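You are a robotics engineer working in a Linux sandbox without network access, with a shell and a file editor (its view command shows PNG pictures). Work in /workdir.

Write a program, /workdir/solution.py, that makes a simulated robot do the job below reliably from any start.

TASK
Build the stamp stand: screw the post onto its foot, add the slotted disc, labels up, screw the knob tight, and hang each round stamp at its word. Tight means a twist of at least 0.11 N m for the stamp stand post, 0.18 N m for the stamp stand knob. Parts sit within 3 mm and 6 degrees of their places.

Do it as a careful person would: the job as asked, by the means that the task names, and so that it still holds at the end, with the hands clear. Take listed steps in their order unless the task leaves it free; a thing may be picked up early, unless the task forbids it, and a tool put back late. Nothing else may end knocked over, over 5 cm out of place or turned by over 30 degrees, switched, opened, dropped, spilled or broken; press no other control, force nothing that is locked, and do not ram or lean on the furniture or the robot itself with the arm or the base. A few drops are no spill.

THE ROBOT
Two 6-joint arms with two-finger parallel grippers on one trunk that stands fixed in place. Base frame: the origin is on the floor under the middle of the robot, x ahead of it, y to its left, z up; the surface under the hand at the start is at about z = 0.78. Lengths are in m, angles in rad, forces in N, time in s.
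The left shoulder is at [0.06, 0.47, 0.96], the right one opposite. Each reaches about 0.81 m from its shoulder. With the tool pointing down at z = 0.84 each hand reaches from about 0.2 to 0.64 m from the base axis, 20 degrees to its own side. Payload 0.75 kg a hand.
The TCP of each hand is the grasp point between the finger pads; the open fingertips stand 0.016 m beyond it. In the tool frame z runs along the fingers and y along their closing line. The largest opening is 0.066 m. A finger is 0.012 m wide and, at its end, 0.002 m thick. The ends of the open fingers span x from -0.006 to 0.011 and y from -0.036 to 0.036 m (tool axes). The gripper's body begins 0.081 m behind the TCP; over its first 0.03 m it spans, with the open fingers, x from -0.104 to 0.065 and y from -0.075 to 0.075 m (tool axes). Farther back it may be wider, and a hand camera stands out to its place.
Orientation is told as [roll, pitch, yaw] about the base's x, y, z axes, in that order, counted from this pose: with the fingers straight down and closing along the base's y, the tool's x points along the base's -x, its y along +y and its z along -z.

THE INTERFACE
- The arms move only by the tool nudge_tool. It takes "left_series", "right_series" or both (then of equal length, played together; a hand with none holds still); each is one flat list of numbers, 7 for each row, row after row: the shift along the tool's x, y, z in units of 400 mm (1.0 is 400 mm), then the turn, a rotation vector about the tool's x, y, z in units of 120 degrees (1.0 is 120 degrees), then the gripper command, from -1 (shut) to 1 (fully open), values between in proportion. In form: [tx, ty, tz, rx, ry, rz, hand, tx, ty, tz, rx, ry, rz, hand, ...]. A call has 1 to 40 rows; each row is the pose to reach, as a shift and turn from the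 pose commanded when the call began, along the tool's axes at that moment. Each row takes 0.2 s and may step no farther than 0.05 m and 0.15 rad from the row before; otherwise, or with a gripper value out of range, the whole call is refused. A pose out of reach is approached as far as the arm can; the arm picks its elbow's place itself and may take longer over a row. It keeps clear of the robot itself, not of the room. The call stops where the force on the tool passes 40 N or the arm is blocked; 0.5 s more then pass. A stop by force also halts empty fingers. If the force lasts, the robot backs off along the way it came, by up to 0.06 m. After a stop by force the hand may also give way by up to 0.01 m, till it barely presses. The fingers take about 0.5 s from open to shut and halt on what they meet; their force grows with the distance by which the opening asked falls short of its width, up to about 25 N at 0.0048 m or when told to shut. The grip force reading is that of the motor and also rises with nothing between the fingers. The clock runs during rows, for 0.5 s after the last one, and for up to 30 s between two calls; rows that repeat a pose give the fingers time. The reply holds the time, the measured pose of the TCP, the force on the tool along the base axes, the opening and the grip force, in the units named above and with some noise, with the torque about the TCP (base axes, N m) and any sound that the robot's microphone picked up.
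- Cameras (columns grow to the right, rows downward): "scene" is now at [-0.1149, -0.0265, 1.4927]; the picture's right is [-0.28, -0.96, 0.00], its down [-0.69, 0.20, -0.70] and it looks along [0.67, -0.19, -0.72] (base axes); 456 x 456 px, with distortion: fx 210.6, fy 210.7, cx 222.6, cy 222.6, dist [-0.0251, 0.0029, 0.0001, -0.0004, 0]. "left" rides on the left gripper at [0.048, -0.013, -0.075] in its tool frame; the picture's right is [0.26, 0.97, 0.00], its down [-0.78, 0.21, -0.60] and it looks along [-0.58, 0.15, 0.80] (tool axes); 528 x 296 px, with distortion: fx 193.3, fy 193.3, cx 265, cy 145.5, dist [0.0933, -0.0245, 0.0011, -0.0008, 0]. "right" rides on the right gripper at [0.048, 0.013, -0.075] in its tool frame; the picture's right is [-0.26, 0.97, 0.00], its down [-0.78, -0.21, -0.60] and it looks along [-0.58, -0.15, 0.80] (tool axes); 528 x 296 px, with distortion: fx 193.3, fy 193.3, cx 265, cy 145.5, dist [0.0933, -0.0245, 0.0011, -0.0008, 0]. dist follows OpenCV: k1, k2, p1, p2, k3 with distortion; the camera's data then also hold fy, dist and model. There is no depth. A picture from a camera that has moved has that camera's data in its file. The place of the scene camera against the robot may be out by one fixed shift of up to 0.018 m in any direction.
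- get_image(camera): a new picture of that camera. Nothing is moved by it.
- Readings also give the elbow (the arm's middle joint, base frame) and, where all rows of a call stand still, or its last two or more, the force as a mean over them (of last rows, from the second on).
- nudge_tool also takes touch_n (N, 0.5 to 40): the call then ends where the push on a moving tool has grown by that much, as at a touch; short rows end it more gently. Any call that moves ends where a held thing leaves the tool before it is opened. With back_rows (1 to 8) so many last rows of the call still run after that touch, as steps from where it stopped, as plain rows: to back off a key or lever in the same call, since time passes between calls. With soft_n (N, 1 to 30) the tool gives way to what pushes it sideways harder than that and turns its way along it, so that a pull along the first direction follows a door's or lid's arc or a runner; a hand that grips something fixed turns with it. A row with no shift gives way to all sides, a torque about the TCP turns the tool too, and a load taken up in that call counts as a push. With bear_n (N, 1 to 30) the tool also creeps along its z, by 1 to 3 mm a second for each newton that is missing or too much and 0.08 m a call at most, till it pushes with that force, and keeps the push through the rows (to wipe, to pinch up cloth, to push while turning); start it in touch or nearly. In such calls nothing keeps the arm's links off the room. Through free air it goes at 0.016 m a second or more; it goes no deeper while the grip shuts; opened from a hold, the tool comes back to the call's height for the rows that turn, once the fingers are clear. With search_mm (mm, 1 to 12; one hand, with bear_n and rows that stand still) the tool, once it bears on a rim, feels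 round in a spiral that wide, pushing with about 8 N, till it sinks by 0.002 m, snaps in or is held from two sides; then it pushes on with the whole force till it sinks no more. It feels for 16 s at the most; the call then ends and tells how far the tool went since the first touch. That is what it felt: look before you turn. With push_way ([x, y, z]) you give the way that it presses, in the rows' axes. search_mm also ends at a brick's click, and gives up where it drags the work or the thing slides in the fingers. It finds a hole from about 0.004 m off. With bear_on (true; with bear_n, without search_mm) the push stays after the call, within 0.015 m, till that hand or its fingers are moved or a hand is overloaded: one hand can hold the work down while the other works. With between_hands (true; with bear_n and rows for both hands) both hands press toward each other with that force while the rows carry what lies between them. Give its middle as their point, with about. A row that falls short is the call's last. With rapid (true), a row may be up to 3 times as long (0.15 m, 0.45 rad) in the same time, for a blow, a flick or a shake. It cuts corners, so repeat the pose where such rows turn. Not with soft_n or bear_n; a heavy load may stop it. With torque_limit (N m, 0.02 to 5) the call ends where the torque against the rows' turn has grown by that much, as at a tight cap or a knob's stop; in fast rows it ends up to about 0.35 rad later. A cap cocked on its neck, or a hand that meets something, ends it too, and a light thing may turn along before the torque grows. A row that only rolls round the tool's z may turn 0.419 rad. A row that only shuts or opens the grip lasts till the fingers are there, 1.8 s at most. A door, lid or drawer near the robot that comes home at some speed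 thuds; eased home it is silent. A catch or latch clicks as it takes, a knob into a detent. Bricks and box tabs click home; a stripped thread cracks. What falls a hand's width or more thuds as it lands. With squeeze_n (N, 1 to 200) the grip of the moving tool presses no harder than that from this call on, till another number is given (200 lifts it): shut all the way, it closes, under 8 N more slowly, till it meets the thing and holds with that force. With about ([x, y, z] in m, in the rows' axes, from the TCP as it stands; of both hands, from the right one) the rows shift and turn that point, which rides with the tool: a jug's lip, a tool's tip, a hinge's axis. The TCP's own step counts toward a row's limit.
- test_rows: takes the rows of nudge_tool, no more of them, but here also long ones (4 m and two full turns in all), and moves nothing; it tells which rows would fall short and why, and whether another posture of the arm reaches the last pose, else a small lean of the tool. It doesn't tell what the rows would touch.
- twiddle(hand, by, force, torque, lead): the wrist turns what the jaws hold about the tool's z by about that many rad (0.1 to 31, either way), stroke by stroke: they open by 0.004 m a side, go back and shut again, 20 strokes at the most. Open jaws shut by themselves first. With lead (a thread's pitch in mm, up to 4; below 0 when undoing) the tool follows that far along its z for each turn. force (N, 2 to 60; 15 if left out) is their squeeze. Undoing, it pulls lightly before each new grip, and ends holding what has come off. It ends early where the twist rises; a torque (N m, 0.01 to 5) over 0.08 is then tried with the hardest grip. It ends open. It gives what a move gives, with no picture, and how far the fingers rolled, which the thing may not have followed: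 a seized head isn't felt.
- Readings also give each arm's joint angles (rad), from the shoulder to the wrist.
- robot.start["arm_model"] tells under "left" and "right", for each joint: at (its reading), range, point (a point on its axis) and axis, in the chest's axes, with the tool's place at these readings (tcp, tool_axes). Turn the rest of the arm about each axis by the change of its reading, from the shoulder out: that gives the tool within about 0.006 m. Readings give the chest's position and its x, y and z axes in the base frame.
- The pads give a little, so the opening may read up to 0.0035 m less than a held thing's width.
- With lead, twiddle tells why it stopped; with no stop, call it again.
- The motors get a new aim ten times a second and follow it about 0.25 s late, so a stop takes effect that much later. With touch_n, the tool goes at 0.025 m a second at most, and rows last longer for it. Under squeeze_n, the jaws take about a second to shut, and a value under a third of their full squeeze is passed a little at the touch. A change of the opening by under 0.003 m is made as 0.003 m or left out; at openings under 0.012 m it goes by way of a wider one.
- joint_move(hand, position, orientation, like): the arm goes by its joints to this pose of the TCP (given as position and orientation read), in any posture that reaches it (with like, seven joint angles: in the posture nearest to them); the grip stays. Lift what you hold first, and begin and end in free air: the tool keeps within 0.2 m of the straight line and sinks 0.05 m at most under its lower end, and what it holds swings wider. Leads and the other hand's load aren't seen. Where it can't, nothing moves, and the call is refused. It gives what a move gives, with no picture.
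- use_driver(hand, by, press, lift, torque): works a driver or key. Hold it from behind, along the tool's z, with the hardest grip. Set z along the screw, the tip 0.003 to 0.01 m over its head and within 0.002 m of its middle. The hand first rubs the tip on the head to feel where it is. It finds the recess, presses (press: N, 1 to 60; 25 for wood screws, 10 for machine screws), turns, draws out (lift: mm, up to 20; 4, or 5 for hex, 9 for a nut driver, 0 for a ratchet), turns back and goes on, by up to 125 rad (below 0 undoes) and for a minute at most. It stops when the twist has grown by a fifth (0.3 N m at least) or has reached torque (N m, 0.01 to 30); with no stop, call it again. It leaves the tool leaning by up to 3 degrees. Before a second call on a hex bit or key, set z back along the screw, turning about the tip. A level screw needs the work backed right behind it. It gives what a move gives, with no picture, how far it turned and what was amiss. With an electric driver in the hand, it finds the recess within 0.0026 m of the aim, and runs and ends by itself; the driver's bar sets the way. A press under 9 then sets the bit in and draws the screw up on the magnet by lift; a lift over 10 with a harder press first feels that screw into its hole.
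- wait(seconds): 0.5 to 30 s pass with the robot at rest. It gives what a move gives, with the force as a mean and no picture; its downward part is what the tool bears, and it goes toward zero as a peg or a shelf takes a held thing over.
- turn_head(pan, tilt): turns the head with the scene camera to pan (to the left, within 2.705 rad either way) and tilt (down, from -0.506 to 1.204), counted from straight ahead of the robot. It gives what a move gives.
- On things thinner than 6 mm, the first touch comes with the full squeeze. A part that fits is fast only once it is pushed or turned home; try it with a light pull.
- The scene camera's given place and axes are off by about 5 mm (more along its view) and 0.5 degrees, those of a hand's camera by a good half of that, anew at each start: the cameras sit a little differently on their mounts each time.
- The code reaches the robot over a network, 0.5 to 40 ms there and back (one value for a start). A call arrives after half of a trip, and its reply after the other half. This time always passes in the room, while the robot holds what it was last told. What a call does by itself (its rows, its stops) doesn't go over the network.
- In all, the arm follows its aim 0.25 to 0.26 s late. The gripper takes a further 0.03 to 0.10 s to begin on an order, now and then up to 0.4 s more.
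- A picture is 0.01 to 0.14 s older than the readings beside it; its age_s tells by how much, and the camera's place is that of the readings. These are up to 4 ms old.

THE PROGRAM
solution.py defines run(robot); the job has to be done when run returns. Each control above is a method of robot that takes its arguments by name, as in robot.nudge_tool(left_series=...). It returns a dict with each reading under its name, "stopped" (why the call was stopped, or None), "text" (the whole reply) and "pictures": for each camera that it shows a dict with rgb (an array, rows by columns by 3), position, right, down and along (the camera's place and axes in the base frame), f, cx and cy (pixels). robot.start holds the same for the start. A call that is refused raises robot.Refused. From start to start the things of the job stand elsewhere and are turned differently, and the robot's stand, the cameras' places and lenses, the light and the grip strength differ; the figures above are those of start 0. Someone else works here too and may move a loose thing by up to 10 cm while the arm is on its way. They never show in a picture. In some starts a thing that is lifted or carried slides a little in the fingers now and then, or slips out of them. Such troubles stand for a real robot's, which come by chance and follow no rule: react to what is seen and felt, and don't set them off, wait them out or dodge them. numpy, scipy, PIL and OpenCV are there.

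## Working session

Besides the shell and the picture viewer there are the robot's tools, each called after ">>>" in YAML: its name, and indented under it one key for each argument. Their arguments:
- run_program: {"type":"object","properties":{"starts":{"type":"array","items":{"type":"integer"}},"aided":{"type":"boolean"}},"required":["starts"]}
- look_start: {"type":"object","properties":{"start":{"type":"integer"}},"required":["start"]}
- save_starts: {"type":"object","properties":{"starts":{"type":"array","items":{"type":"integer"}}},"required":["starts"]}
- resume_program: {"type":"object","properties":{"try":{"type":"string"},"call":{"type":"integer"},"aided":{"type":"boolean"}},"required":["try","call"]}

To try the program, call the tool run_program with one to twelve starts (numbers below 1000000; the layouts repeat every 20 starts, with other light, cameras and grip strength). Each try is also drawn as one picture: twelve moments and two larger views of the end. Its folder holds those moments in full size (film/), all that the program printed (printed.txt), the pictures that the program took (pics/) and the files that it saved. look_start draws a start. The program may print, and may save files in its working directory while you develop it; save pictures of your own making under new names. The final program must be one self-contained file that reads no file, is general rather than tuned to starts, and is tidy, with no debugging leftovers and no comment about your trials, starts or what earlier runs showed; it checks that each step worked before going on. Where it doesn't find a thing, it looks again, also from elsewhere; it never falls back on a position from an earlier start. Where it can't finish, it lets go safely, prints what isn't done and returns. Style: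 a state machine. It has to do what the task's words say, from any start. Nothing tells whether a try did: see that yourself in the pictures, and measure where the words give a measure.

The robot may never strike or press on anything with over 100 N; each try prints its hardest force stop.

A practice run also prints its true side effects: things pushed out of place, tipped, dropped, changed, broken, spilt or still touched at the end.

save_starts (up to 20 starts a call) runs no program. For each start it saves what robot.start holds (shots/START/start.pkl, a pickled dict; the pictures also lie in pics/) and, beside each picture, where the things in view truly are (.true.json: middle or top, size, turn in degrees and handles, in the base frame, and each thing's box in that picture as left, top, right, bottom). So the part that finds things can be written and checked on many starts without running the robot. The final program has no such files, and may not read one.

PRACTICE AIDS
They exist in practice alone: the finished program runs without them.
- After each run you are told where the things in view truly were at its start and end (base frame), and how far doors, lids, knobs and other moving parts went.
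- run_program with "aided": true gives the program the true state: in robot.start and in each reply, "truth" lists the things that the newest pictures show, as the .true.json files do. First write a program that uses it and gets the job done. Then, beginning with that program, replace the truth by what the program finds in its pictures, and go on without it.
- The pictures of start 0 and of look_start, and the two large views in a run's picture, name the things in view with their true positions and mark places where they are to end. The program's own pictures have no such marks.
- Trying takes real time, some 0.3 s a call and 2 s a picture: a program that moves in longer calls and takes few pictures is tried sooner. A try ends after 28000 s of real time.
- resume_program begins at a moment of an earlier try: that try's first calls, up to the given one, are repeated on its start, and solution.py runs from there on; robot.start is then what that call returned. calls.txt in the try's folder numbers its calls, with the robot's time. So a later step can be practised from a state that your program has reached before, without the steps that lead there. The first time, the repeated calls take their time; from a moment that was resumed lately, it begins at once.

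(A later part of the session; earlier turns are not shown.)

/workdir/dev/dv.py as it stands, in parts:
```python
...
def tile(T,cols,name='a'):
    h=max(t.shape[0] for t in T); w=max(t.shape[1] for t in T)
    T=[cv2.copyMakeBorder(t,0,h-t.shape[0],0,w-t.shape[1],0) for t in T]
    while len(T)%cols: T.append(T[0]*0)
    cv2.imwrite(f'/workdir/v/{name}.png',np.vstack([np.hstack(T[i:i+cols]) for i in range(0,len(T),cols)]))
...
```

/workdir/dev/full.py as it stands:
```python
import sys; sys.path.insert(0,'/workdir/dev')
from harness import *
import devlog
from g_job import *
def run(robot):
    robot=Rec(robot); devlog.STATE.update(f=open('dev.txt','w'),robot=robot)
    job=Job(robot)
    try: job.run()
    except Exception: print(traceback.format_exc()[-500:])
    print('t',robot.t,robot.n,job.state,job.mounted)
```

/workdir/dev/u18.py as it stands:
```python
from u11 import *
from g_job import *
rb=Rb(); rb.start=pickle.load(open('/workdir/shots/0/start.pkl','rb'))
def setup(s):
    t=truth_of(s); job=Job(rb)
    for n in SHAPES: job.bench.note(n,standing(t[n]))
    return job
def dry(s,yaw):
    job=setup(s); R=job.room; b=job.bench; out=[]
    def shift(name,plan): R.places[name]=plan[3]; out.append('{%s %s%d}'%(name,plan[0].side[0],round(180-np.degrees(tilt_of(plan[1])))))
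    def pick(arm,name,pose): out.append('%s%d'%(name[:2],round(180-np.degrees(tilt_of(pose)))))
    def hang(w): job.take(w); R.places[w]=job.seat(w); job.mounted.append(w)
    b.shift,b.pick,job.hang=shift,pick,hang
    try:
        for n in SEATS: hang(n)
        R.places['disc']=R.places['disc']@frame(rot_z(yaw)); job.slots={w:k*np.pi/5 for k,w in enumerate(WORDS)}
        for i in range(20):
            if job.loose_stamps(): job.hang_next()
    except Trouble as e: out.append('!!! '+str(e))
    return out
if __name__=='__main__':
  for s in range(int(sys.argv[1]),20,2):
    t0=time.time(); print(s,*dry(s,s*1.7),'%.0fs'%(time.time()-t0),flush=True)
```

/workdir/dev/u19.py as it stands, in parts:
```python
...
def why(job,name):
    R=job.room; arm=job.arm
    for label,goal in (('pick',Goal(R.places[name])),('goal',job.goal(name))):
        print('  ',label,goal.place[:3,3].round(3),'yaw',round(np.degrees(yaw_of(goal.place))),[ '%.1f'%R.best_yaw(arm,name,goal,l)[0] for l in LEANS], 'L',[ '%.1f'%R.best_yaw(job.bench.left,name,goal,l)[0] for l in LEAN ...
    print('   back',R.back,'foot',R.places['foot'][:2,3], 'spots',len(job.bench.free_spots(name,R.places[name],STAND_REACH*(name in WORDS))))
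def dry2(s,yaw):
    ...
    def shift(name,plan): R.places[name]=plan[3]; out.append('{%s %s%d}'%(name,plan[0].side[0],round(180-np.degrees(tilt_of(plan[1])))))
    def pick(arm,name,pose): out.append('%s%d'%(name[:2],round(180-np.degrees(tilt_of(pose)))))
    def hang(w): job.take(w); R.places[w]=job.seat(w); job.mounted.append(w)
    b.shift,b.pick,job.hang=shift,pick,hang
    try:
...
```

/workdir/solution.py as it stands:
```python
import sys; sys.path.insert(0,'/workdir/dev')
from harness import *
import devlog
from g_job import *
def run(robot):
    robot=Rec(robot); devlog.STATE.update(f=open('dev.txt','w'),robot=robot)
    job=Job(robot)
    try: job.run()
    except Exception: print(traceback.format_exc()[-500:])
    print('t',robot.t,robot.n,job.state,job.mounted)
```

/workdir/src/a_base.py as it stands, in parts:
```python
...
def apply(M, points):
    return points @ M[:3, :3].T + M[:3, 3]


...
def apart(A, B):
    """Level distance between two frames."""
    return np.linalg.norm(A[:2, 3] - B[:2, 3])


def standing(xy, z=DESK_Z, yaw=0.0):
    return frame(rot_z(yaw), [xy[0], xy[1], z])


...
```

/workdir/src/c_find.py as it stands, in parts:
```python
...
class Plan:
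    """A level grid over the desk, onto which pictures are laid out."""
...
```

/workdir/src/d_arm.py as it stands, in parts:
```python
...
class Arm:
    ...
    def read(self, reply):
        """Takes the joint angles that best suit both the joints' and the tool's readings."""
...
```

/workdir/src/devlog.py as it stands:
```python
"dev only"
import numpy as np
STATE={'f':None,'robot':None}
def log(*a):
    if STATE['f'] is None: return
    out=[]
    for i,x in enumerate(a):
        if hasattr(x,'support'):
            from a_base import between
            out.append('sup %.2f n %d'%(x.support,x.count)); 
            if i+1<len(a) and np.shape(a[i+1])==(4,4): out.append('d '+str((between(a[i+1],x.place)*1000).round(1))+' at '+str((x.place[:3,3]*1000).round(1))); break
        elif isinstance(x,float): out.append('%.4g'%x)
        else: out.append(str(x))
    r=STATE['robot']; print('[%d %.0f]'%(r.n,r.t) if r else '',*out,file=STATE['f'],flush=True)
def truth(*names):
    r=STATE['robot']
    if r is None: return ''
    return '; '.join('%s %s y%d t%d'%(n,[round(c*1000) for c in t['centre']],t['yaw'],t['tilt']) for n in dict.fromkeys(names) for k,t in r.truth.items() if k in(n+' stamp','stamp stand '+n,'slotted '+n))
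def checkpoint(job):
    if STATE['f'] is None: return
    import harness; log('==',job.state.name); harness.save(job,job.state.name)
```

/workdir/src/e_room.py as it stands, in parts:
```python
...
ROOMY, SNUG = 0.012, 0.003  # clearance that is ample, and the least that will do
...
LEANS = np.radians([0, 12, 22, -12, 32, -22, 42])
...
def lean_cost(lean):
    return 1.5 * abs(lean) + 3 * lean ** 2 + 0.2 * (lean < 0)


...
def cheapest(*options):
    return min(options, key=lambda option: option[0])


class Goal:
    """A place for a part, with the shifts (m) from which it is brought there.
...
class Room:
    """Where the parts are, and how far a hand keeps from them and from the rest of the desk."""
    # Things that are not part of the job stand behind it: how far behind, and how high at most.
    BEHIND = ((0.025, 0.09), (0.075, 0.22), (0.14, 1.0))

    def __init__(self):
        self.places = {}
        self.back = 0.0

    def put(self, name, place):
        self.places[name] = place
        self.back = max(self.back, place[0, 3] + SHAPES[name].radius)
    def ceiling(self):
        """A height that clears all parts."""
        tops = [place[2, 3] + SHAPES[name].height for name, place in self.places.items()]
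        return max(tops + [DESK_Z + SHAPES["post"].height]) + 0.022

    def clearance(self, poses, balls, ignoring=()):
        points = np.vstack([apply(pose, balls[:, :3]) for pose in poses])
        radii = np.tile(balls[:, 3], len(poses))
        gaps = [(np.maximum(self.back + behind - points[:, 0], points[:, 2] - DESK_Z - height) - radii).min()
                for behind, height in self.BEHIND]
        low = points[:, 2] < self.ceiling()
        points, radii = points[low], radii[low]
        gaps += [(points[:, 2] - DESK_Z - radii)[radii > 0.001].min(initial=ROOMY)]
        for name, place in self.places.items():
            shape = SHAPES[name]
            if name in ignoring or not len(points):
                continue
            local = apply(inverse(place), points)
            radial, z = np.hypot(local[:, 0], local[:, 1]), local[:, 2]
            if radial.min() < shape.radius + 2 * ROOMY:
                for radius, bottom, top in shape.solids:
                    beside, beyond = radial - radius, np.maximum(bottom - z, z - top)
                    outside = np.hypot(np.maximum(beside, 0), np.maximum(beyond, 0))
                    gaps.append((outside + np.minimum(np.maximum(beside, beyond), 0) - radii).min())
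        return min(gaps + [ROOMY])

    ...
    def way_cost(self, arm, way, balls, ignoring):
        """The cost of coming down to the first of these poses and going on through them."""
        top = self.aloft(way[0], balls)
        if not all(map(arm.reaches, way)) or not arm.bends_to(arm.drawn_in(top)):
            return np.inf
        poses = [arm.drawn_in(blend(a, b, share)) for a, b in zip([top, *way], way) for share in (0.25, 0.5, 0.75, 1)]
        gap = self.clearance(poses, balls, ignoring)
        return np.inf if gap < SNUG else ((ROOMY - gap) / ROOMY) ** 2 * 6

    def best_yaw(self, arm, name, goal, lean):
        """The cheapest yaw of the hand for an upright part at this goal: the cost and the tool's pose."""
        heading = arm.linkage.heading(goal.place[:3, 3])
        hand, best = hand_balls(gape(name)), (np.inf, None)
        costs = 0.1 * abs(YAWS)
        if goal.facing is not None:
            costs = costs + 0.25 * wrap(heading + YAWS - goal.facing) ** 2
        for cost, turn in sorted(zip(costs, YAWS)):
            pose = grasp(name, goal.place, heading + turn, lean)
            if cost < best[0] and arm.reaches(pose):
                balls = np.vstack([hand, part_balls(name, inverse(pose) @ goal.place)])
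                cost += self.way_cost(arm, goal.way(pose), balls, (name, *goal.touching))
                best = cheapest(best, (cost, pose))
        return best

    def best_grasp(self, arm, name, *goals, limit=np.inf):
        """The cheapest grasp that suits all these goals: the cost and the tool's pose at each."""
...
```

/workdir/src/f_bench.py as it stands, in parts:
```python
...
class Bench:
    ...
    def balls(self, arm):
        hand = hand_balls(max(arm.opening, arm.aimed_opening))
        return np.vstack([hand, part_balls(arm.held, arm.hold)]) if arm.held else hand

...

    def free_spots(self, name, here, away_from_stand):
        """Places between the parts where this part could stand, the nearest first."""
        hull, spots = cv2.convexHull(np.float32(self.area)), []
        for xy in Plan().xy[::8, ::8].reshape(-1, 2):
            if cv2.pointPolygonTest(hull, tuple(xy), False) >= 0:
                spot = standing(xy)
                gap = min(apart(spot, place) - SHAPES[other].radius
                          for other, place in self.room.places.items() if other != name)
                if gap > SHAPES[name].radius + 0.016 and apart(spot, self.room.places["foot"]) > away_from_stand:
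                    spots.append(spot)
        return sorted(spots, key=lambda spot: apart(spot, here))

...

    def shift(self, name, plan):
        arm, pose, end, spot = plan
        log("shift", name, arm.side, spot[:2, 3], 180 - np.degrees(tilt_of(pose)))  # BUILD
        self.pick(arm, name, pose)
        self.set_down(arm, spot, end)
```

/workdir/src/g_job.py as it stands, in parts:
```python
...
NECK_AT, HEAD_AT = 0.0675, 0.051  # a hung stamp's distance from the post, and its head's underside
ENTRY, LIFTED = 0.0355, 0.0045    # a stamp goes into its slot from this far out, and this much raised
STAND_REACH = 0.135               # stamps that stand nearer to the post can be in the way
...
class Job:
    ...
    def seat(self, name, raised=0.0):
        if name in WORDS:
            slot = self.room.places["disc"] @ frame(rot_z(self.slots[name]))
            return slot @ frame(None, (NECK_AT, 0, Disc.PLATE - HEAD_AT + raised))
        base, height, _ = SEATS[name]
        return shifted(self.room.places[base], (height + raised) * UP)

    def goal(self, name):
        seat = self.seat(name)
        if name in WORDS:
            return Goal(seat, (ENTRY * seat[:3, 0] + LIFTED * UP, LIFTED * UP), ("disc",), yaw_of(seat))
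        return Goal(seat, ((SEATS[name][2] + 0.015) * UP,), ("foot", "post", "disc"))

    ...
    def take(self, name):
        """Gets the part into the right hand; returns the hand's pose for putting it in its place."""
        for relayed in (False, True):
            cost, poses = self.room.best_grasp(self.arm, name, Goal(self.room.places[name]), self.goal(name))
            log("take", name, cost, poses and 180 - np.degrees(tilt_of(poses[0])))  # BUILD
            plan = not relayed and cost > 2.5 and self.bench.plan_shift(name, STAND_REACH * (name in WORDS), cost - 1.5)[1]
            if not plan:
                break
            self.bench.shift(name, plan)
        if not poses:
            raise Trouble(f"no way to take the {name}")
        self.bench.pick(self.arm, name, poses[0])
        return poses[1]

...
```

View /workdir/v/a.png

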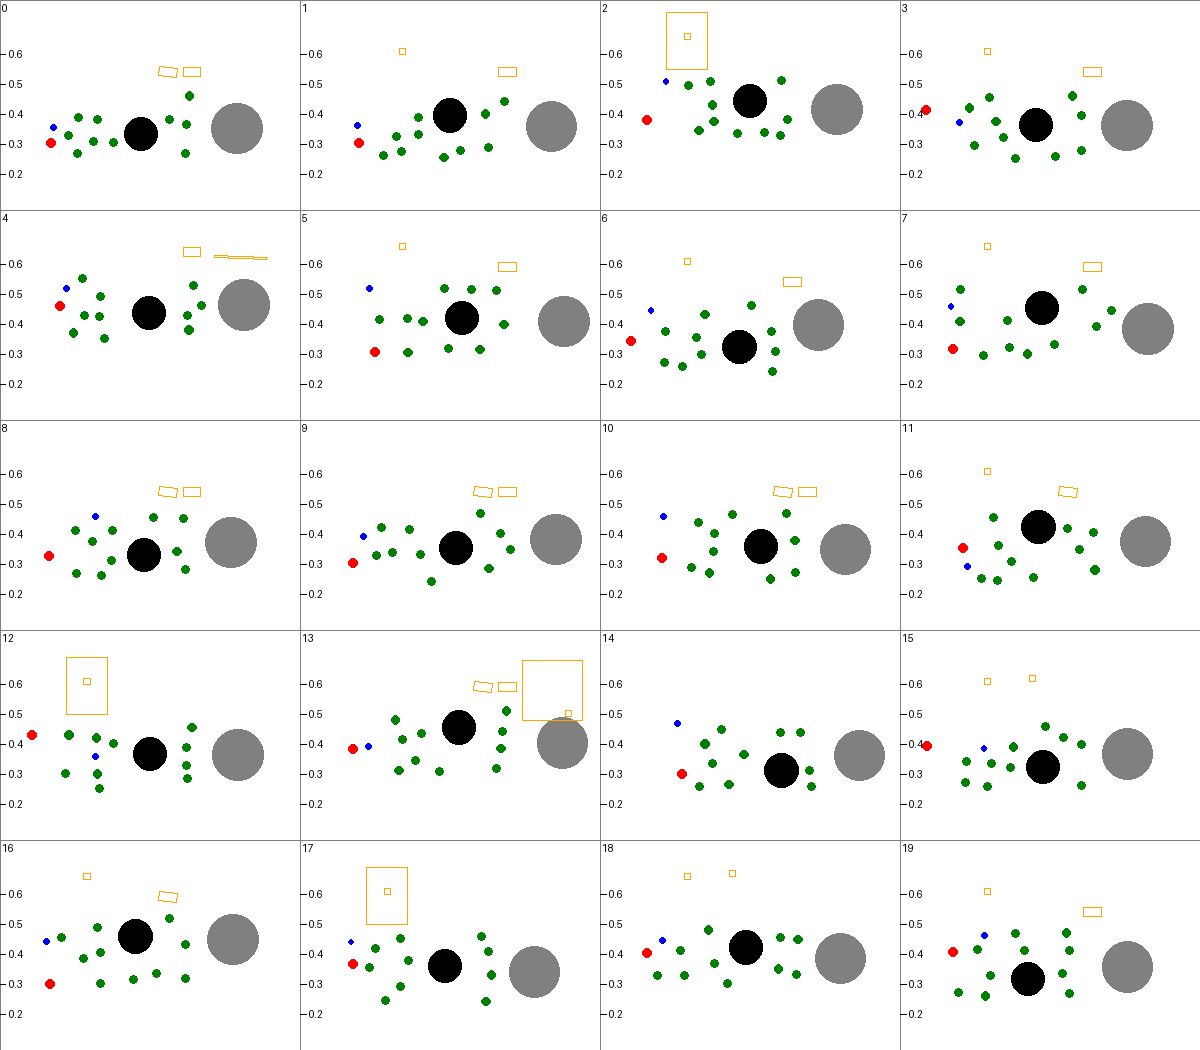

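```bash
cd /workdir/src; python3 - <<'EOF'
import re
s=open('e_room.py').read()
s=s.replace("BEHIND = ((0.025, 0.09), (0.075, 0.22), (0.14, 1.0))","BEHIND = ((0.025, 0.075), (0.075, 0.19), (0.14, 1.0))")
old=s[s.index("    def clearance(self"):s.index("        for name, place in self.places.items():\n            shape")]
new='''    def trespass(self, points, radii):
        """How far these balls reach into the space where other things may stand."""
        return max(0, *((np.minimum(points[:, 0] - self.back - behind, DESK_Z + height - points[:, 2]) + radii).max()
                        for behind, height in self.BEHIND))

    def clearance(self, points, radii, ignoring=()):
        """How far these balls keep from the desk and the parts."""
        low = points[:, 2] < self.ceiling()
        points, radii = points[low], radii[low]
        gaps = [(points[:, 2] - DESK_Z - radii)[radii > 0.001].min(initial=ROOMY)]
'''
s=s.replace(old,new)
old=s[s.index("        gap = self.clearance(poses, balls, ignoring)"):s.index("    def best_yaw")]
new='''        points, radii = np.vstack([apply(pose, balls[:, :3]) for pose in poses]), np.tile(balls[:, 3], len(poses))
        gap = self.clearance(points, radii, ignoring)
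        return np.inf if gap < SNUG else 6 * (1 - gap / ROOMY) ** 2 + 100 * self.trespass(points, radii)

'''
s=s.replace(old,new)
open('e_room.py','w').write(s)

s=open('f_bench.py').read()
old=s[s.index("    def free_spots"):s.index("    def shift(self")]
new='''    def free_spots(self, name, away_from_stand):
        """Places within the parts' area where this part could stand."""
        low, high = np.min(self.area, axis=0), np.max(self.area, axis=0)
        xy = Plan(low, high).xy[::8, ::8].reshape(-1, 2)
        for other, place in self.room.places.items():
            least = SHAPES[other].radius + SHAPES[name].radius + 0.016
            if other != name:
                xy = xy[np.linalg.norm(xy - place[:2, 3], axis=1) > max(least, away_from_stand * (other == "foot"))]
        return [standing(spot) for spot in xy]

    def plan_shift(self, name, away_from_stand, *goals, limit=np.inf):
        """A way for either arm to move the part to where the right hand can take it well, for these goals.

        Returns the cost, and the arm with its poses at both ends and the new place."""
        here, best = self.room.places[name], (limit, None)
        firsts = [(lean_cost(lean) + cost, arm, lean, pose) for arm in self.arms for lean in LEANS
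                  for cost, pose in [self.room.best_yaw(arm, name, Goal(here), lean)]]
        least, last = cheapest(*firsts)[0], self.room.best_grasp(self.right, name, *goals)[0] if goals else 0.0
        for spot in sorted(self.free_spots(name, away_from_stand), key=lambda spot: apart(spot, here)):
            carry = 4 * apart(spot, here)
            if least + carry + last < best[0]:
                onward = self.room.best_grasp(self.right, name, Goal(spot), *goals, limit=best[0] - least - carry)[0]
                for first, arm, lean, pose in firsts:
                    if first + carry + onward < best[0]:
                        second, end = self.room.best_yaw(arm, name, Goal(spot), lean)
                        best = cheapest(best, (first + second + carry + onward, (arm, pose, end, spot)))
        return best

'''
s=s.replace(old,new)
open('f_bench.py','w').write(s)

s=open('g_job.py').read()
s=s.replace("ENTRY, LIFTED = 0.0355, 0.0045 ","ENTRY, LIFTED = 0.0355, 0.022  ")
s=s.replace("self.bench.plan_shift(name, STAND_REACH * (name in WORDS), cost - 1.5)[1]","self.bench.plan_shift(name, STAND_REACH * (name in WORDS), self.goal(name), limit=cost - 1.5)[1]")
open('g_job.py','w').write(s)
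EOF
cd ../dev; sed -i 's/job.bench.free_spots(name,R.places\[name\],/job.bench.free_spots(name,/' u19.py
python3 - <<'EOF'
s=open('u18.py').read()
s=s.replace("def hang(w): job.take(w); R.places[w]=job.seat(w); job.mounted.append(w)","def hang(w):\n        job.take(w); c=R.best_grasp(job.arm,w,Goal(R.places[w]),job.goal(w))[0]; out[-1]+='(%.1f)'%c*(c>2); R.places[w]=job.seat(w); job.mounted.append(w)")
open('u18.py','w').write(s)
EOF
(python3 u18.py 0 > /tmp/a.txt &  python3 u18.py 1 > /tmp/b.txt; wait); sort -n /tmp/a.txt /tmp/b.txt
```

```text
Traceback (most recent call last):
  File "/workdir/dev/u18.py", line 24, in <module>
    t0=time.time(); print(s,*dry(s,s*1.7),'%.0fs'%(time.time()-t0),flush=True)
                             ~~~^^^^^^^^^
  File "/workdir/dev/u18.py", line 16, in dry
    for n in SEATS: hang(n)
                    ~~~~^^^
  File "/workdir/dev/u18.py", line 13, in hang
    job.take(w); c=R.best_grasp(job.arm,w,Goal(R.places[w]),job.goal(w))[0]; out[-1]+='(%.1f)'%c*(c>2); R.places[w]=job.seat(w); job.mounted.append(w)
                                                                                      ~~~~~~~~~~^^~~~~
TypeError: can't multiply sequence by non-int of type 'numpy.bool'
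Traceback (most recent call last):
  File "/workdir/dev/u18.py", line 24, in <module>
    t0=time.time(); print(s,*dry(s,s*1.7),'%.0fs'%(time.time()-t0),flush=True)
                             ~~~^^^^^^^^^
  File "/workdir/dev/u18.py", line 16, in dry
    for n in SEATS: hang(n)
                    ~~~~^^^
  File "/workdir/dev/u18.py", line 13, in hang
    job.take(w); c=R.best_grasp(job.arm,w,Goal(R.places[w]),job.goal(w))[0]; out[-1]+='(%.1f)'%c*(c>2); R.places[w]=job.seat(w); job.mounted.append(w)
                                                                                      ~~~~~~~~~~^^~~~~
TypeError: can't multiply sequence by non-int of type 'numpy.bool'
```

```bash
cd /workdir/dev; sed -i 's/%c\*(c>2)/%c*int(c>2)/' u18.py; (python3 u18.py 0 > /tmp/a.txt 2>&1 &  python3 u18.py 1 > /tmp/b.txt 2>&1; wait); sort -n /tmp/a.txt /tmp/b.txt
```

```text
0 po32 di0 {knob l0} kn32 vo22 ru12 se0 dr0 fi0 po0 co0 du12 au0 cr12 6s
1 po22 di0 {knob l0} kn0 se12 ru12 fi12 dr12 vo0 po0 co0 du0 au0 cr0 3s
2 {post l12} po0 di0 kn32 fi0 ru12 du0 co12 vo0 dr0 se12(2.8) po0 au12 cr22 3s
3 po22 di0 {knob l0} kn0 vo0 dr0 au0 se0 co0 ru0 po0 du12 fi0 cr22 5s
4 {post l12} po0 di0 {knob l0} kn0 dr0 po0 fi0 se12 vo12 co0 ru0 cr12 au12 du42(3.8) 6s
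5 {post l12} po0 di0 kn0 vo0(2.9) fi12 po12 se0 dr0 co0 cr0 au0 du12 {rush r22} ru0 6s
6 {post l0} po0 di0 {knob l0} kn0 ru0 dr12 fi12 po0 co0 vo0 se0 cr0 du22 au12 7s
7 {post l0} po0 di0 kn22 se0 dr0 co0 fi0 vo0 ru12 po12 cr0 au32(2.3) {due l12} du22 3s
8 po12 di0 {knob l0} kn0 vo12 dr12 ru12 se12 po0 fi0 du0 co0 au0 cr22 4s
9 po22 di0 kn22 vo0 po0 fi0 ru0 co0 se0 dr0 cr0 du12 au12 1s
10 po32 di0 kn12 dr0 ru0 co0 se0 po0 vo0 cr0 fi0 du12 au0 1s
11 po12 di0 kn22 ru22(2.1) fi0 du12 se22 dr0 vo12 co0 au0 po0 cr0 2s
12 po0 di0 {knob l0} kn0 ru0 dr12 vo0 po0 co0 se12 cr0 fi0 du22 au12 5s
13 po22 di0 kn32 du0 ru0 dr0 fi0 co12 vo0 po0 cr0 se12 au12 1s
14 po22 di0 kn0 dr22 po0 ru0 vo0 co0 fi0 cr0 se0 du0 au0 2s
15 po12 di0 {knob l0} kn12 vo12 du12 dr0 ru0 po0 co0 se0 fi0 cr12 au12 6s
16 {post l0} po0 di0 kn22 co0 fi22 dr22 vo0 ru0 cr12 au12 po0 du32(2.3) {sent l22} se0 4s
17 {post l0} po0 di0 {knob l0} kn0 vo0 ru0 co0 dr0 fi0 se12 po0 au0 cr22 du12 4s
18 po32 di0 {knob l0} kn0 du12 ru0 dr0 vo0 se22 co0 po0 cr12 fi0 au22 6s
19 po22 di0 {knob l0} kn0 vo22(3.4) dr0 cr0 po0 fi0 se0 co0 du22 ru0 au12 15s
```

```bash
cd /workdir; cp dev/full.py solution.py
```

```text
(no output)
```

>>> run_program:
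  starts: [9,14]
  aided: true

```text
start 9: the program ran to its end; ended at 584 s after 387 calls; force stops 0; side effects: none; picture: runs/013_start9/film.png
truly, at the start (base frame, m): stamp stand foot middle [0.354, -0.22, 0.797], turned 158.0 degrees; slotted disc middle [0.381, -0.553, 0.79], turned 50.0 degrees; void stamp middle [0.332, -0.103, 0.814], turned -31.0 degrees; rush stamp middle [0.468, -0.303, 0.814], turned -91.0 degrees; due stamp middle [0.421, 0.029, 0.814], turned 43.0 degrees; posted stamp middle [0.284, -0.33, 0.814], turned -110.0 degrees; sent stamp middle [0.414, -0.065, 0.814], turned -62.0 degrees; copy stamp middle [0.402, -0.369, 0.814], turned 172.0 degrees; audit stamp middle [0.329, 0.044, 0.814], turned 110.0 degrees; draft stamp middle [0.347, -0.401, 0.814], turned 74.0 degrees; final stamp middle [0.243, -0.138, 0.814], turned -46.0 degrees; credit stamp middle [0.339, -0.008, 0.814], turned -104.0 degrees; stamp stand post middle [0.391, 0.088, 0.838], turned -54.0 degrees; stamp stand knob middle [0.304, 0.124, 0.789], turned 7.0 degrees; rubber stamp middle [0.54, -0.39, 0.817], turned -90.0 degrees; rubber stamp middle [0.54, -0.31, 0.817], turned -94.0 degrees
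truly, at the end (base frame, m): stamp stand foot middle [0.354, -0.213, 0.797], turned 142.0 degrees; slotted disc middle [0.354, -0.212, 0.897], turned 95.0 degrees; void stamp middle [0.421, -0.207, 0.876], turned -107.0 degrees; rush stamp middle [0.405, -0.168, 0.876], turned -132.0 degrees; due stamp middle [0.421, 0.029, 0.814], turned 43.0 degrees; posted stamp middle [0.327, -0.152, 0.876], turned -46.0 degrees; sent stamp middle [0.414, -0.065, 0.814], turned -62.0 degrees; copy stamp middle [0.402, -0.369, 0.814], turned 172.0 degrees; audit stamp middle [0.329, 0.044, 0.814], turned 110.0 degrees; draft stamp middle [0.347, -0.401, 0.814], turned 74.0 degrees; final stamp middle [0.381, -0.277, 0.876], turned 134.0 degrees; credit stamp middle [0.339, -0.008, 0.814], turned -104.0 degrees; stamp stand post middle [0.354, -0.213, 0.86], turned -87.0 degrees; stamp stand knob middle [0.354, -0.213, 0.916], turned -29.0 degrees; badge slot punch lever middle [0.619, -0.19, 0.893], turned to -0.0 degrees (shut 0.0, open 50.0); seal embosser lever middle [0.609, -0.04, 0.899], turned to -0.0 degrees (shut 0.0, open 50.0)
truly, parts that move: seal embosser lever turns from 0 (shut) to 50 (open) degrees: -0 at the start, -0 to -0 on the way, -0 at the end; badge slot punch lever turns from 0 (shut) to 50 (open) degrees: -0 at the start, -0 to -0 on the way, -0 at the end
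all last):
  File "solution.py", line 8, in run
    try: job.run()
         ~~~~~~~^^
  File "/workdir/src/g_job.py", line 48, in run
    steps[self.state]()
    ~~~~~~~~~~~~~~~~~^^
  File "/workdir/src/g_job.py", line 217, in hang_next
    return self.hang(word)
           ~~~~~~~~~^^^^^^
  File "/workdir/src/g_job.py", line 239, in hang
    found = self.bench.locate(view, word)
  File "/workdir/src/f_bench.py", line 94, in locate
    raise Lost(name)
f_bench.Lost: the rush is not where it was

t 584.2 387 State.HANG_STAMP ['post', 'disc', 'knob', 'void', 'final', 'posted']

start 14: the program ran to its end; ended at 213 s after 127 calls; force stops 0; side effects: none; picture: runs/013_start14/film.png
truly, at the start (base frame, m): stamp stand foot middle [0.312, -0.305, 0.797], turned 1.0 degrees; slotted disc middle [0.361, -0.564, 0.79], turned -38.0 degrees; void stamp middle [0.365, -0.18, 0.814], turned -69.0 degrees; rush stamp middle [0.437, -0.301, 0.814], turned -121.0 degrees; due stamp middle [0.4, -0.05, 0.814], turned -85.0 degrees; posted stamp middle [0.258, -0.404, 0.814], turned -108.0 degrees; sent stamp middle [0.449, -0.105, 0.814], turned -68.0 degrees; copy stamp middle [0.437, -0.367, 0.814], turned -93.0 degrees; audit stamp middle [0.259, -0.031, 0.814], turned -173.0 degrees; draft stamp middle [0.312, -0.397, 0.814], turned -68.0 degrees; final stamp middle [0.264, -0.13, 0.814], turned -42.0 degrees; credit stamp middle [0.336, -0.076, 0.814], turned -112.0 degrees; stamp stand post middle [0.467, 0.041, 0.838], turned -61.0 degrees; stamp stand knob middle [0.301, 0.028, 0.789], turned 73.0 degrees; postal scale tare key middle [0.502, 0.405, 0.81], slid to -0.0 (shut 0.0, open 0.002); postal scale middle [0.58, 0.46, 0.799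], turned -90.0 degrees
truly, at the end (base frame, m): stamp stand foot middle [0.311, -0.304, 0.797], turned -1.0 degrees; slotted disc middle [0.399, -0.632, 0.79], turned -38.0 degrees; void stamp middle [0.365, -0.18, 0.814], turned -69.0 degrees; rush stamp middle [0.437, -0.301, 0.814], turned -121.0 degrees; due stamp middle [0.4, -0.05, 0.814], turned -85.0 degrees; posted stamp middle [0.258, -0.404, 0.814], turned -108.0 degrees; sent stamp middle [0.449, -0.105, 0.814], turned -68.0 degrees; copy stamp middle [0.437, -0.367, 0.814], turned -93.0 degrees; audit stamp middle [0.259, -0.031, 0.814], turned -173.0 degrees; draft stamp middle [0.312, -0.397, 0.814], turned -68.0 degrees; final stamp middle [0.264, -0.13, 0.814], turned -42.0 degrees; credit stamp middle [0.336, -0.076, 0.814], turned -112.0 degrees; stamp stand post middle [0.311, -0.304, 0.86], turned -97.0 degrees; stamp stand knob middle [0.301, 0.028, 0.789], turned 73.0 degrees; blunt pencil middle [0.522, -0.603, 0.784], turned -92.0 degrees; blunt pencil middle [0.546, -0.603, 0.784], turned -91.0 degrees
truly, parts that move: postal scale tare key slides from 0 (shut) to 2 (open) mm: -0 at the start, -0 to -0 on the way, -0 at the end; seal embosser lever turns from 0 (shut) to 50 (open) degrees: -0 at the start, -0 to -0 on the way, -0 at the end; badge slot punch lever turns from 0 (shut) to 50 (open) degrees: -0 at the start, -0 to -0 on the way, -0 at the end
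y", line 116, in place
    pose = self.take(name)
  File "/workdir/src/g_job.py", line 110, in take
    self.bench.pick(self.arm, name, poses[0])
    ~~~~~~~~~~~~~~~^^^^^^^^^^^^^^^^^^^^^^^^^^
  File "/workdir/src/f_bench.py", line 130, in pick
    pose = frame(pose[:3, :3], self.locate(arm.look(), name)[:3, 3] + offset)
                               ~~~~~~~~~~~^^^^^^^^^^^^^^^^^^
  File "/workdir/src/f_bench.py", line 94, in locate
    raise Lost(name)
f_bench.Lost: the disc is not where it was

t 213.1 127 State.PLACE_DISC ['post']
```

```bash
cd /workdir/runs; grep -v "find " 013_start9/dev.txt | cut -c1-230
```

```text
[0 0] == SURVEY
[46 73] == PLACE_POST
[46 73] take post 1.018 22
[48 99] locate post sup 0.79 n 77 d [-0.7 -1.8 -1.7 -7.4 -1.8 -0. ] at [392.2  90.2 778.3]
[50 101] locate post sup 0.87 n 77 d [ -0.4  -0.1  -0.5 -13.2   8.2   0. ] at [391.8  90.2 777.8]
[51 102] grip post [-0.14  1.02  0.41 -3.31  0.18  3.82] post [391, 88, 838] y-54 t0
[55 110] held post 1 sup 0.75 n 63 d [ 0.3 -0.7  0.7 -2.8  5.5  0. ] at [ 357.5 -217.9  823.6]
[55 110] locate foot sup 0.87 n 45 d [-2.6 -1.3 -0.9 -1.8  0.3  0. ] at [ 355.6 -216.9  779.1]
[66 125] glide 3 [ 1.25 -0.07  0.08]
[66 125] over post post [355, -220, 874] y-73 t1; foot [354, -220, 797] y158 t0
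[67 127] short 0.4758 [ 0.28 -0.45] [-0.5, -0.1, -2.0] post [354, -221, 867] y-72 t0; foot [354, -220, 797] y158 t0
[71 131] locate post sup 0.78 n 77 d [-0.6 -0.3  0.6 -1.6  1.3  0. ] at [ 355.4 -217.5  807. ]
[71 131] placed post [353, -220, 865] y-73 t0; foot [353, -220, 797] y158 t0
[71 131] == SCREW_POST
[73 138] locate post sup 0.80 n 77 d [ 3.8  0.5 -0.1 -1.7  1.7  0. ] at [ 357.9 -214.7  806.8]
[75 140] locate post sup 0.81 n 76 d [ 0.   0.   0.6 -0.3  1.8 -0. ] at [ 358.  -214.7  807.4]
[79 147] stroke False 2.683 0.01 [0.4, 0.1, 0.1] post [353, -220, 864] y-21 t0; foot [353, -220, 797] y156 t0; disc [381, -553, 790] y50 t0
[84 154] locate post sup 0.84 n 77 d [ 0.3  0.  -0.4  2.9  5.   0. ] at [ 358.2 -214.5  807. ]
[89 161] stroke False 2.684 -0.03 [-0.3, -0.1, 0.8] post [354, -220, 863] y30 t0; foot [354, -220, 797] y154 t0; disc [381, -553, 790] y50 t0
[94 167] locate post sup 0.85 n 77 d [ 0.4 -0.6 -1.3  2.1  3.3 -0. ] at [ 358.9 -214.6  805.7]
[102 178] stroke False 2.697 0.07 [-2.8, -3.1, 2.6] post [354, -220, 862] y79 t0; foot [354, -220, 797] y154 t0; disc [381, -553, 790] y50 t0
[107 185] locate post sup 0.78 n 74 d [ 0.6  0.6 -0.9  2.   3.1 -0. ] at [ 359.  -213.8  804.8]
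[111 193] stroke False 2.691 0.06 [-1.5, 1.7, 0.3] post [355, -217, 861] y128 t1; foot [355, -217, 797] y149 t0; disc [381, -553, 790] y50 t0
[116 200] locate post sup 0.86 n 73 d [-0.5  1.9 -1.3  1.7  4.   0. ] at [ 357.4 -212.7  803.5]
[121 206] stroke True 0.9299 -0.09 [-1.0, -2.2, 4.0] post [354, -216, 860] y-64 t0; foot [354, -216, 797] y146 t0; disc [381, -553, 790] y50 t0
[127 212] locate post sup 0.86 n 74 d [ 2.1  0.1 -0.3  5.9 -0.7 -0. ] at [ 359.  -211.2  803.2]
[137 222] tighten 0.16 post [354, -216, 860] y-69 t0; foot [354, -216, 797] y146 t0; disc [381, -553, 790] y50 t0
[140 225] tighten 0.2267 post [354, -216, 860] y-76 t0; foot [354, -216, 797] y146 t0; disc [381, -553, 790] y50 t0
[144 229] locate post sup 0.87 n 77 d [-0.1 -0.5 -0.2 -1.  -0.1 -0. ] at [ 359.2 -211.7  803. ]
[144 229] locate foot sup 0.94 n 57 d [-0.5 -0.2  0.7  0.8  3.5  0. ] at [ 359.  -211.3  779.8]
[144 229] gap 0.7176 post [354, -216, 860] y-76 t0; foot [354, -216, 797] y146 t0; disc [381, -553, 790] y50 t0
[144 229] == PLACE_DISC
[144 229] take disc 0 0
[146 236] locate disc sup 0.99 n 125 d [-0.5  0.5 -1.   3.3 -1.7 -0.7] at [ 387.  -547.2  779. ]
[148 238] locate disc sup 0.96 n 99 d [-0.2 -0.1 -0.1  3.4 -1.8  0.1] at [ 386.8 -547.3  778.9]
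[149 239] grip disc [-0.35 -0.16  0.2   3.08  0.42 -5.08] disc [381, -553, 790] y50 t0
[153 247] held disc 15 sup 0.54 n 89 d [ -1.2  -0.7   0.1 -14.7  65.2  23.6] at [ 357.5 -214.8  924.9]
[156 251] glide 0 [-0.43  0.17 -1.71]
[156 251] over disc disc [355, -216, 930] y107 t4; post [354, -216, 860] y-76 t0
[157 253] short -0.7452 [-0.64 -1.03] [-3.9, -3.4, -5.6] disc [355, -217, 924] y107 t4; post [354, -216, 860] y-76 t0
[161 258] locate disc sup 0.99 n 119 d [ 0.2  1.  -0.6 -0.9 -1.3 25.3] at [ 358.1 -211.2  886.4]
[161 258] placed disc [355, -216, 897] y107 t0; post [354, -216, 860] y-76 t0
[161 258] == PLACE_KNOB
[161 258] take knob 1.244 22
[163 262] locate knob sup 0.70 n 49 d [-1.6 -1.3 -2.5 -0.6 -1.6  0. ] at [304.  126.1 777.5]
[165 265] locate knob sup 0.61 n 48 d [ 0.2  0.3  0.1  4.8 -4.6 -0.2] at [304.2 126.4 777.5]
[167 267] grip knob [-0.39 -0.31 -0.23 -1.76  3.27  3.34] knob [304, 124, 789] y7 t0
[171 275] held knob 1 sup 0.89 n 30 d [  0.2  -0.3   0.1   4.  -41.9  -0.1] at [ 359.4 -209.5  931.3]
[171 275] locate disc sup 0.86 n 91 d [-1.2  0.2 -0.5 -3.3  0.9  0.1] at [ 357.2 -212.   885.9]
[183 292] glide 3 [ 0.32 -0.31  0.93]
[183 292] over knob knob [355, -216, 931] y10 t2; disc [355, -216, 897] y107 t0
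[184 293] short 0.7697 [-0.33 -0.02] [1.7, 0.8, 4.8] knob [354, -216, 924] y10 t0; disc [355, -215, 897] y107 t0
[188 298] locate knob sup 0.76 n 49 d [ 1.1  0.2  1.1 -2.  -0.8 -0.3] at [ 357.9 -211.2  912. ]
[188 298] placed knob [354, -216, 924] y10 t0; disc [355, -216, 897] y107 t0
[188 298] == SCREW_KNOB
[190 304] locate knob sup 0.83 n 49 d [ 1.1  0.7  0.2 -4.5 -0.7  0.1] at [ 358.3 -209.9  912.2]
[192 306] locate knob sup 0.69 n 49 d [ 0.2 -0.1  0.7 -2.8 -2.2  0. ] at [ 358.5 -209.8  912.9]
[200 317] stroke False 2.684 0.08 [0.8, 1.0, 1.3] knob [354, -216, 923] y61 t0; foot [354, -216, 797] y146 t0; disc [355, -216, 897] y107 t0
[205 323] locate knob sup 0.81 n 49 d [-0.  -0.  -0.6  0.4 -3.   0.1] at [ 358.5 -209.9  912.3]
[210 331] stroke False 2.69 0.05 [0.2, -0.6, -0.7] knob [354, -216, 922] y111 t0; foot [354, -216, 797] y146 t0; disc [355, -215, 897] y107 t0
[215 337] locate knob sup 0.78 n 48 d [ 0.3 -0.2 -0.7 -4.6 -0.3 -0.1] at [ 358.9 -209.8  911.6]
[218 342] stroke False 2.69 0.02 [2.0, 1.9, 4.7] knob [354, -216, 920] y161 t0; foot [354, -216, 797] y146 t0; disc [355, -215, 897] y107 t0
[223 349] locate knob sup 0.85 n 49 d [-0.4  0.  -1.1  2.1 -0.7 -0.1] at [ 358.6 -210.   910.5]
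[227 355] stroke False 2.686 0.03 [0.6, 1.5, 0.8] knob [354, -215, 919] y-149 t0; foot [354, -215, 797] y145 t0; disc [355, -215, 897] y106 t0
[232 362] locate knob sup 0.87 n 45 d [ 0.8  0.6 -1.1 -0.2  0.1  0.1] at [ 358.8 -209.   909.4]
[236 368] stroke False 2.69 0 [2.1, 2.3, 1.6] knob [354, -214, 918] y-99 t0; foot [354, -214, 797] y145 t0; disc [354, -214, 897] y105 t0
[241 374] locate knob sup 0.79 n 46 d [-0.   0.6 -0.9 -0.5 -0.9  0.1] at [ 358.4 -208.5  908.5]
[244 379] stroke False 2.684 -0.01 [1.1, 2.5, -0.2] knob [354, -214, 917] y-49 t0; foot [354, -214, 797] y144 t0; disc [354, -214, 897] y105 t0
[249 386] locate knob sup 0.84 n 47 d [ 0.2  0.3 -1.3 -4.   1.   0.1] at [ 358.4 -208.1  907.2]
[257 397] stroke False 2.677 0.07 [-1.5, 0.7, 1.9] knob [354, -214, 916] y1 t0; foot [354, -214, 797] y144 t0; disc [355, -213, 897] y105 t0
[262 403] locate knob sup 0.82 n 49 d [ 0.3  0.1 -1.  -2.  -1.3  0. ] at [ 358.5 -207.8  906.2]
[266 408] stroke True -2.496 -0.09 [0.8, 0.4, 1.9] knob [354, -214, 916] y-8 t0; foot [354, -214, 797] y144 t0; disc [354, -213, 897] y115 t0
[272 413] locate knob sup 0.94 n 48 d [ 0.1 -0.7  0.2  1.2  5.6 -0.2] at [ 359.  -208.4  906.3]
[278 418] tighten 0.13 knob [354, -213, 916] y-14 t0; foot [354, -213, 797] y143 t0; disc [354, -212, 897] y110 t0
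[281 421] tighten 0.2067 knob [354, -213, 916] y-20 t0; foot [354, -213, 797] y143 t0; disc [354, -213, 897] y103 t0
[284 424] tighten 0.2233 knob [354, -213, 916] y-27 t0; foot [354, -213, 797] y143 t0; disc [354, -212, 897] y97 t0
[287 427] tighten 0.2567 knob [354, -213, 916] y-29 t0; foot [354, -213, 797] y142 t0; disc [354, -212, 897] y94 t0
[290 430] tighten 0.2733 knob [354, -213, 916] y-29 t0; foot [354, -213, 797] y142 t0; disc [354, -212, 897] y94 t0
[294 433] locate knob sup 0.91 n 49 d [ 0.   0.7 -0.8 -3.  -3.7  0. ] at [ 358.6 -207.8  905.5]
[294 433] locate disc sup 0.95 n 130 d [   1.2   -0.3    0.3    1.6    0.9 -218.2] at [ 358.9 -207.9  886.2]
[294 433] gap -0.6865 knob [354, -213, 916] y-29 t0; foot [354, -213, 797] y142 t0; disc [354, -212, 897] y94 t0
[294 433] == READ_LABELS
[298 441] locate disc sup 0.95 n 160 d [ 0.7  0.9 -0.1  2.4 -0.6  1.8] at [ 358.8 -206.7  886.1]
[298 441] locate disc sup 0.95 n 158 d [-0.6 -0.4  0.2 -4.   0.4 -1.5] at [ 358.6 -207.4  886.3]
[298 441] labels ['rush', 'due', 'posted', 'sent', 'copy', 'audit', 'draft', 'final', 'credit', 'void'] [0.67 0.85 0.91 0.78 0.77 0.83 0.97 0.53 0.96 0.67]
[298 441] == HANG_STAMP
[298 441] take void 0.3918 1.207e-06
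[300 447] locate void sup 0.78 n 67 d [ 0.  -0.9 -0.3  4.   5.1 -0. ] at [335.3 -98.8 779.7]
[302 449] locate void sup 0.62 n 73 d [ 0.2 -0.3 -0.9  1.2  2.6  0. ] at [335.5 -99.1 778.8]
[307 455] grip void [ 0.07  0.4  -0.08 -0.85  4.5  -2.12] void [332, -103, 814] y-31 t0
[311 464] held void 1 sup 0.71 n 50 d [-0.1 -0.6  0.5 -6.8 -1.3  0. ] at [ 465.3 -199.4  861.9]
[311 464] locate disc sup 1.00 n 8 d [-1.1  0.3 -0.  -0.   0.1  0. ] at [ 357.5 -207.9  886.3]
[317 473] glide 1 [-0.75 -0.11  0.62]
[318 475] in [ -1.2   -0.03  21.42   0.3    1.29 284.9 ] void [421, -208, 896] y-108 t0; disc [354, -212, 897] y94 t0
[322 480] locate void sup 0.64 n 67 d [-1.4 -0.4  0.2 -2.3  7.1  0.1] at [ 423.6 -203.   839.6]
[322 480] locate disc sup 1.00 n 53 d [ 0.2  0.1 -0.2  2.8  3.9 -0.3] at [ 357.6 -207.7  886.1]
[322 480] hung void [-1.23 -0.75  0.34] void [421, -208, 876] y-108 t0; disc [354, -212, 897] y94 t0
[322 480] == HANG_STAMP
[322 480] take final 0.2674 0
[324 485] locate final sup 0.57 n 67 d [ 0.3 -0.5 -0.7  5.1  5.4 -0. ] at [ 246.8 -134.8  779.3]
[326 487] locate final sup 0.54 n 70 d [-0.1 -0.4  0.5  6.3  2.9  0. ] at [ 246.7 -135.2  779.8]
[328 490] grip final [-0.02  0.6  -0.16  1.67  0.02 -6.04] final [243, -138, 814] y-46 t0
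[333 502] held final 1 sup 0.82 n 50 d [  0.   -1.1   0.8 -18.1 -12.2  -0. ] at [ 396.6 -303.9  862.8]
[333 502] locate disc sup 1.00 n 11 d [ 0.7  1.  -0.   0.   0.1 -0. ] at [ 357.5 -206.5  886.1]
[344 517] glide 3 [ 0.41  0.43 -0.72]
[345 520] in [ -1.44   0.22  21.52   0.05   1.82 148.83] final [380, -274, 895] y134 t1; disc [354, -212, 897] y94 t0
[349 525] locate final sup 0.63 n 66 d [  3.8  -0.9   0.1  -5.7 -16.1   0. ] at [ 385.  -272.4  839.3]
[349 525] locate disc sup 1.00 n 51 d [-0.  -0.1  0.2 -3.   2.1 12.9] at [ 357.6 -206.6  886.2]
[349 525] hung final [ 3.85 -0.32 -0.11] final [381, -277, 876] y134 t0; disc [354, -212, 897] y95 t0
[349 525] == HANG_STAMP
[349 525] take posted 0.224 0
[351 530] locate posted sup 0.72 n 66 d [-2.1 -1.   0.7  1.8  0.7 -0. ] at [ 287.7 -326.2  780.7]
[353 532] locate posted sup 0.66 n 70 d [-0.3  0.  -1.1 -0.9  5.4 -0. ] at [ 287.4 -326.1  779.6]
[355 535] grip posted [ 0.4   0.01 -0.18 -1.41  1.45  0.77] posted [284, -330, 814] y-110 t0
[359 543] held posted 1 sup 0.88 n 51 d [ 0.8 -0.4  0.1 -4.  -7.8  0. ] at [ 316.  -112.   861.5]
[359 543] locate disc sup 0.81 n 31 d [ 0.1 -2.1 -0.3  1.8 -2.1 -0.2] at [ 359.  -208.1  886. ]
[367 554] glide 2 [-0.06  0.37  1.14]
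[368 556] in [  -1.11    0.27   22.62    1.22   -0.35 -323.26] posted [328, -151, 897] y-46 t0; disc [354, -212, 897] y95 t0
[372 561] locate posted sup 0.58 n 66 d [-0.6  1.   1.   3.1 -7.8  0. ] at [ 331.1 -146.9  840.2]
[372 561] locate disc sup 0.85 n 65 d [ 0.3  0.4  0.2  1.2 -0.5 -0.5] at [ 359.  -207.7  886.2]
[372 561] hung posted [-0.22  1.08  0.76] posted [327, -152, 876] y-46 t0; disc [354, -212, 897] y95 t0
[372 561] == HANG_STAMP
[372 561] take rush 0.276 0
[374 565] locate rush sup 0.59 n 67 d [ 0.5 -1.2 -0.7  0.7  7.7  0. ] at [ 472.9 -297.3  779.3]
[376 567] locate rush sup 0.61 n 70 d [ 0.2  0.2 -0.4  6.7  1.  -0. ] at [ 473.1 -297.   778.9]
[376 567] grip rush [ 0.05  0.19 -1.05 -0.18  0.05  5.08] rush [468, -303, 814] y-91 t0
[380 574] held rush 1 sup 0.76 n 51 d [  0.3  -0.    1.    1.6 -15.8  -0. ] at [ 435.2 -139.8  861.8]
[380 574] locate disc sup 0.99 n 22 d [-1.   0.2 -0.2  0.6  3.3 -0.9] at [ 358.1 -208.2  886. ]
[382 577] glide 0 [ 0.29  0.69 -0.41]
[383 579] in [  0.91  -0.17  22.15   0.55   1.53 510.53] rush [406, -167, 896] y-132 t1; disc [354, -212, 897] y95 t0
[387 584] locate rush sup 0.44 n 66 d [  0.8  -1.8   0.6 -26.6  -7.8   0. ] at [ 410.6 -163.3  839.8]
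```

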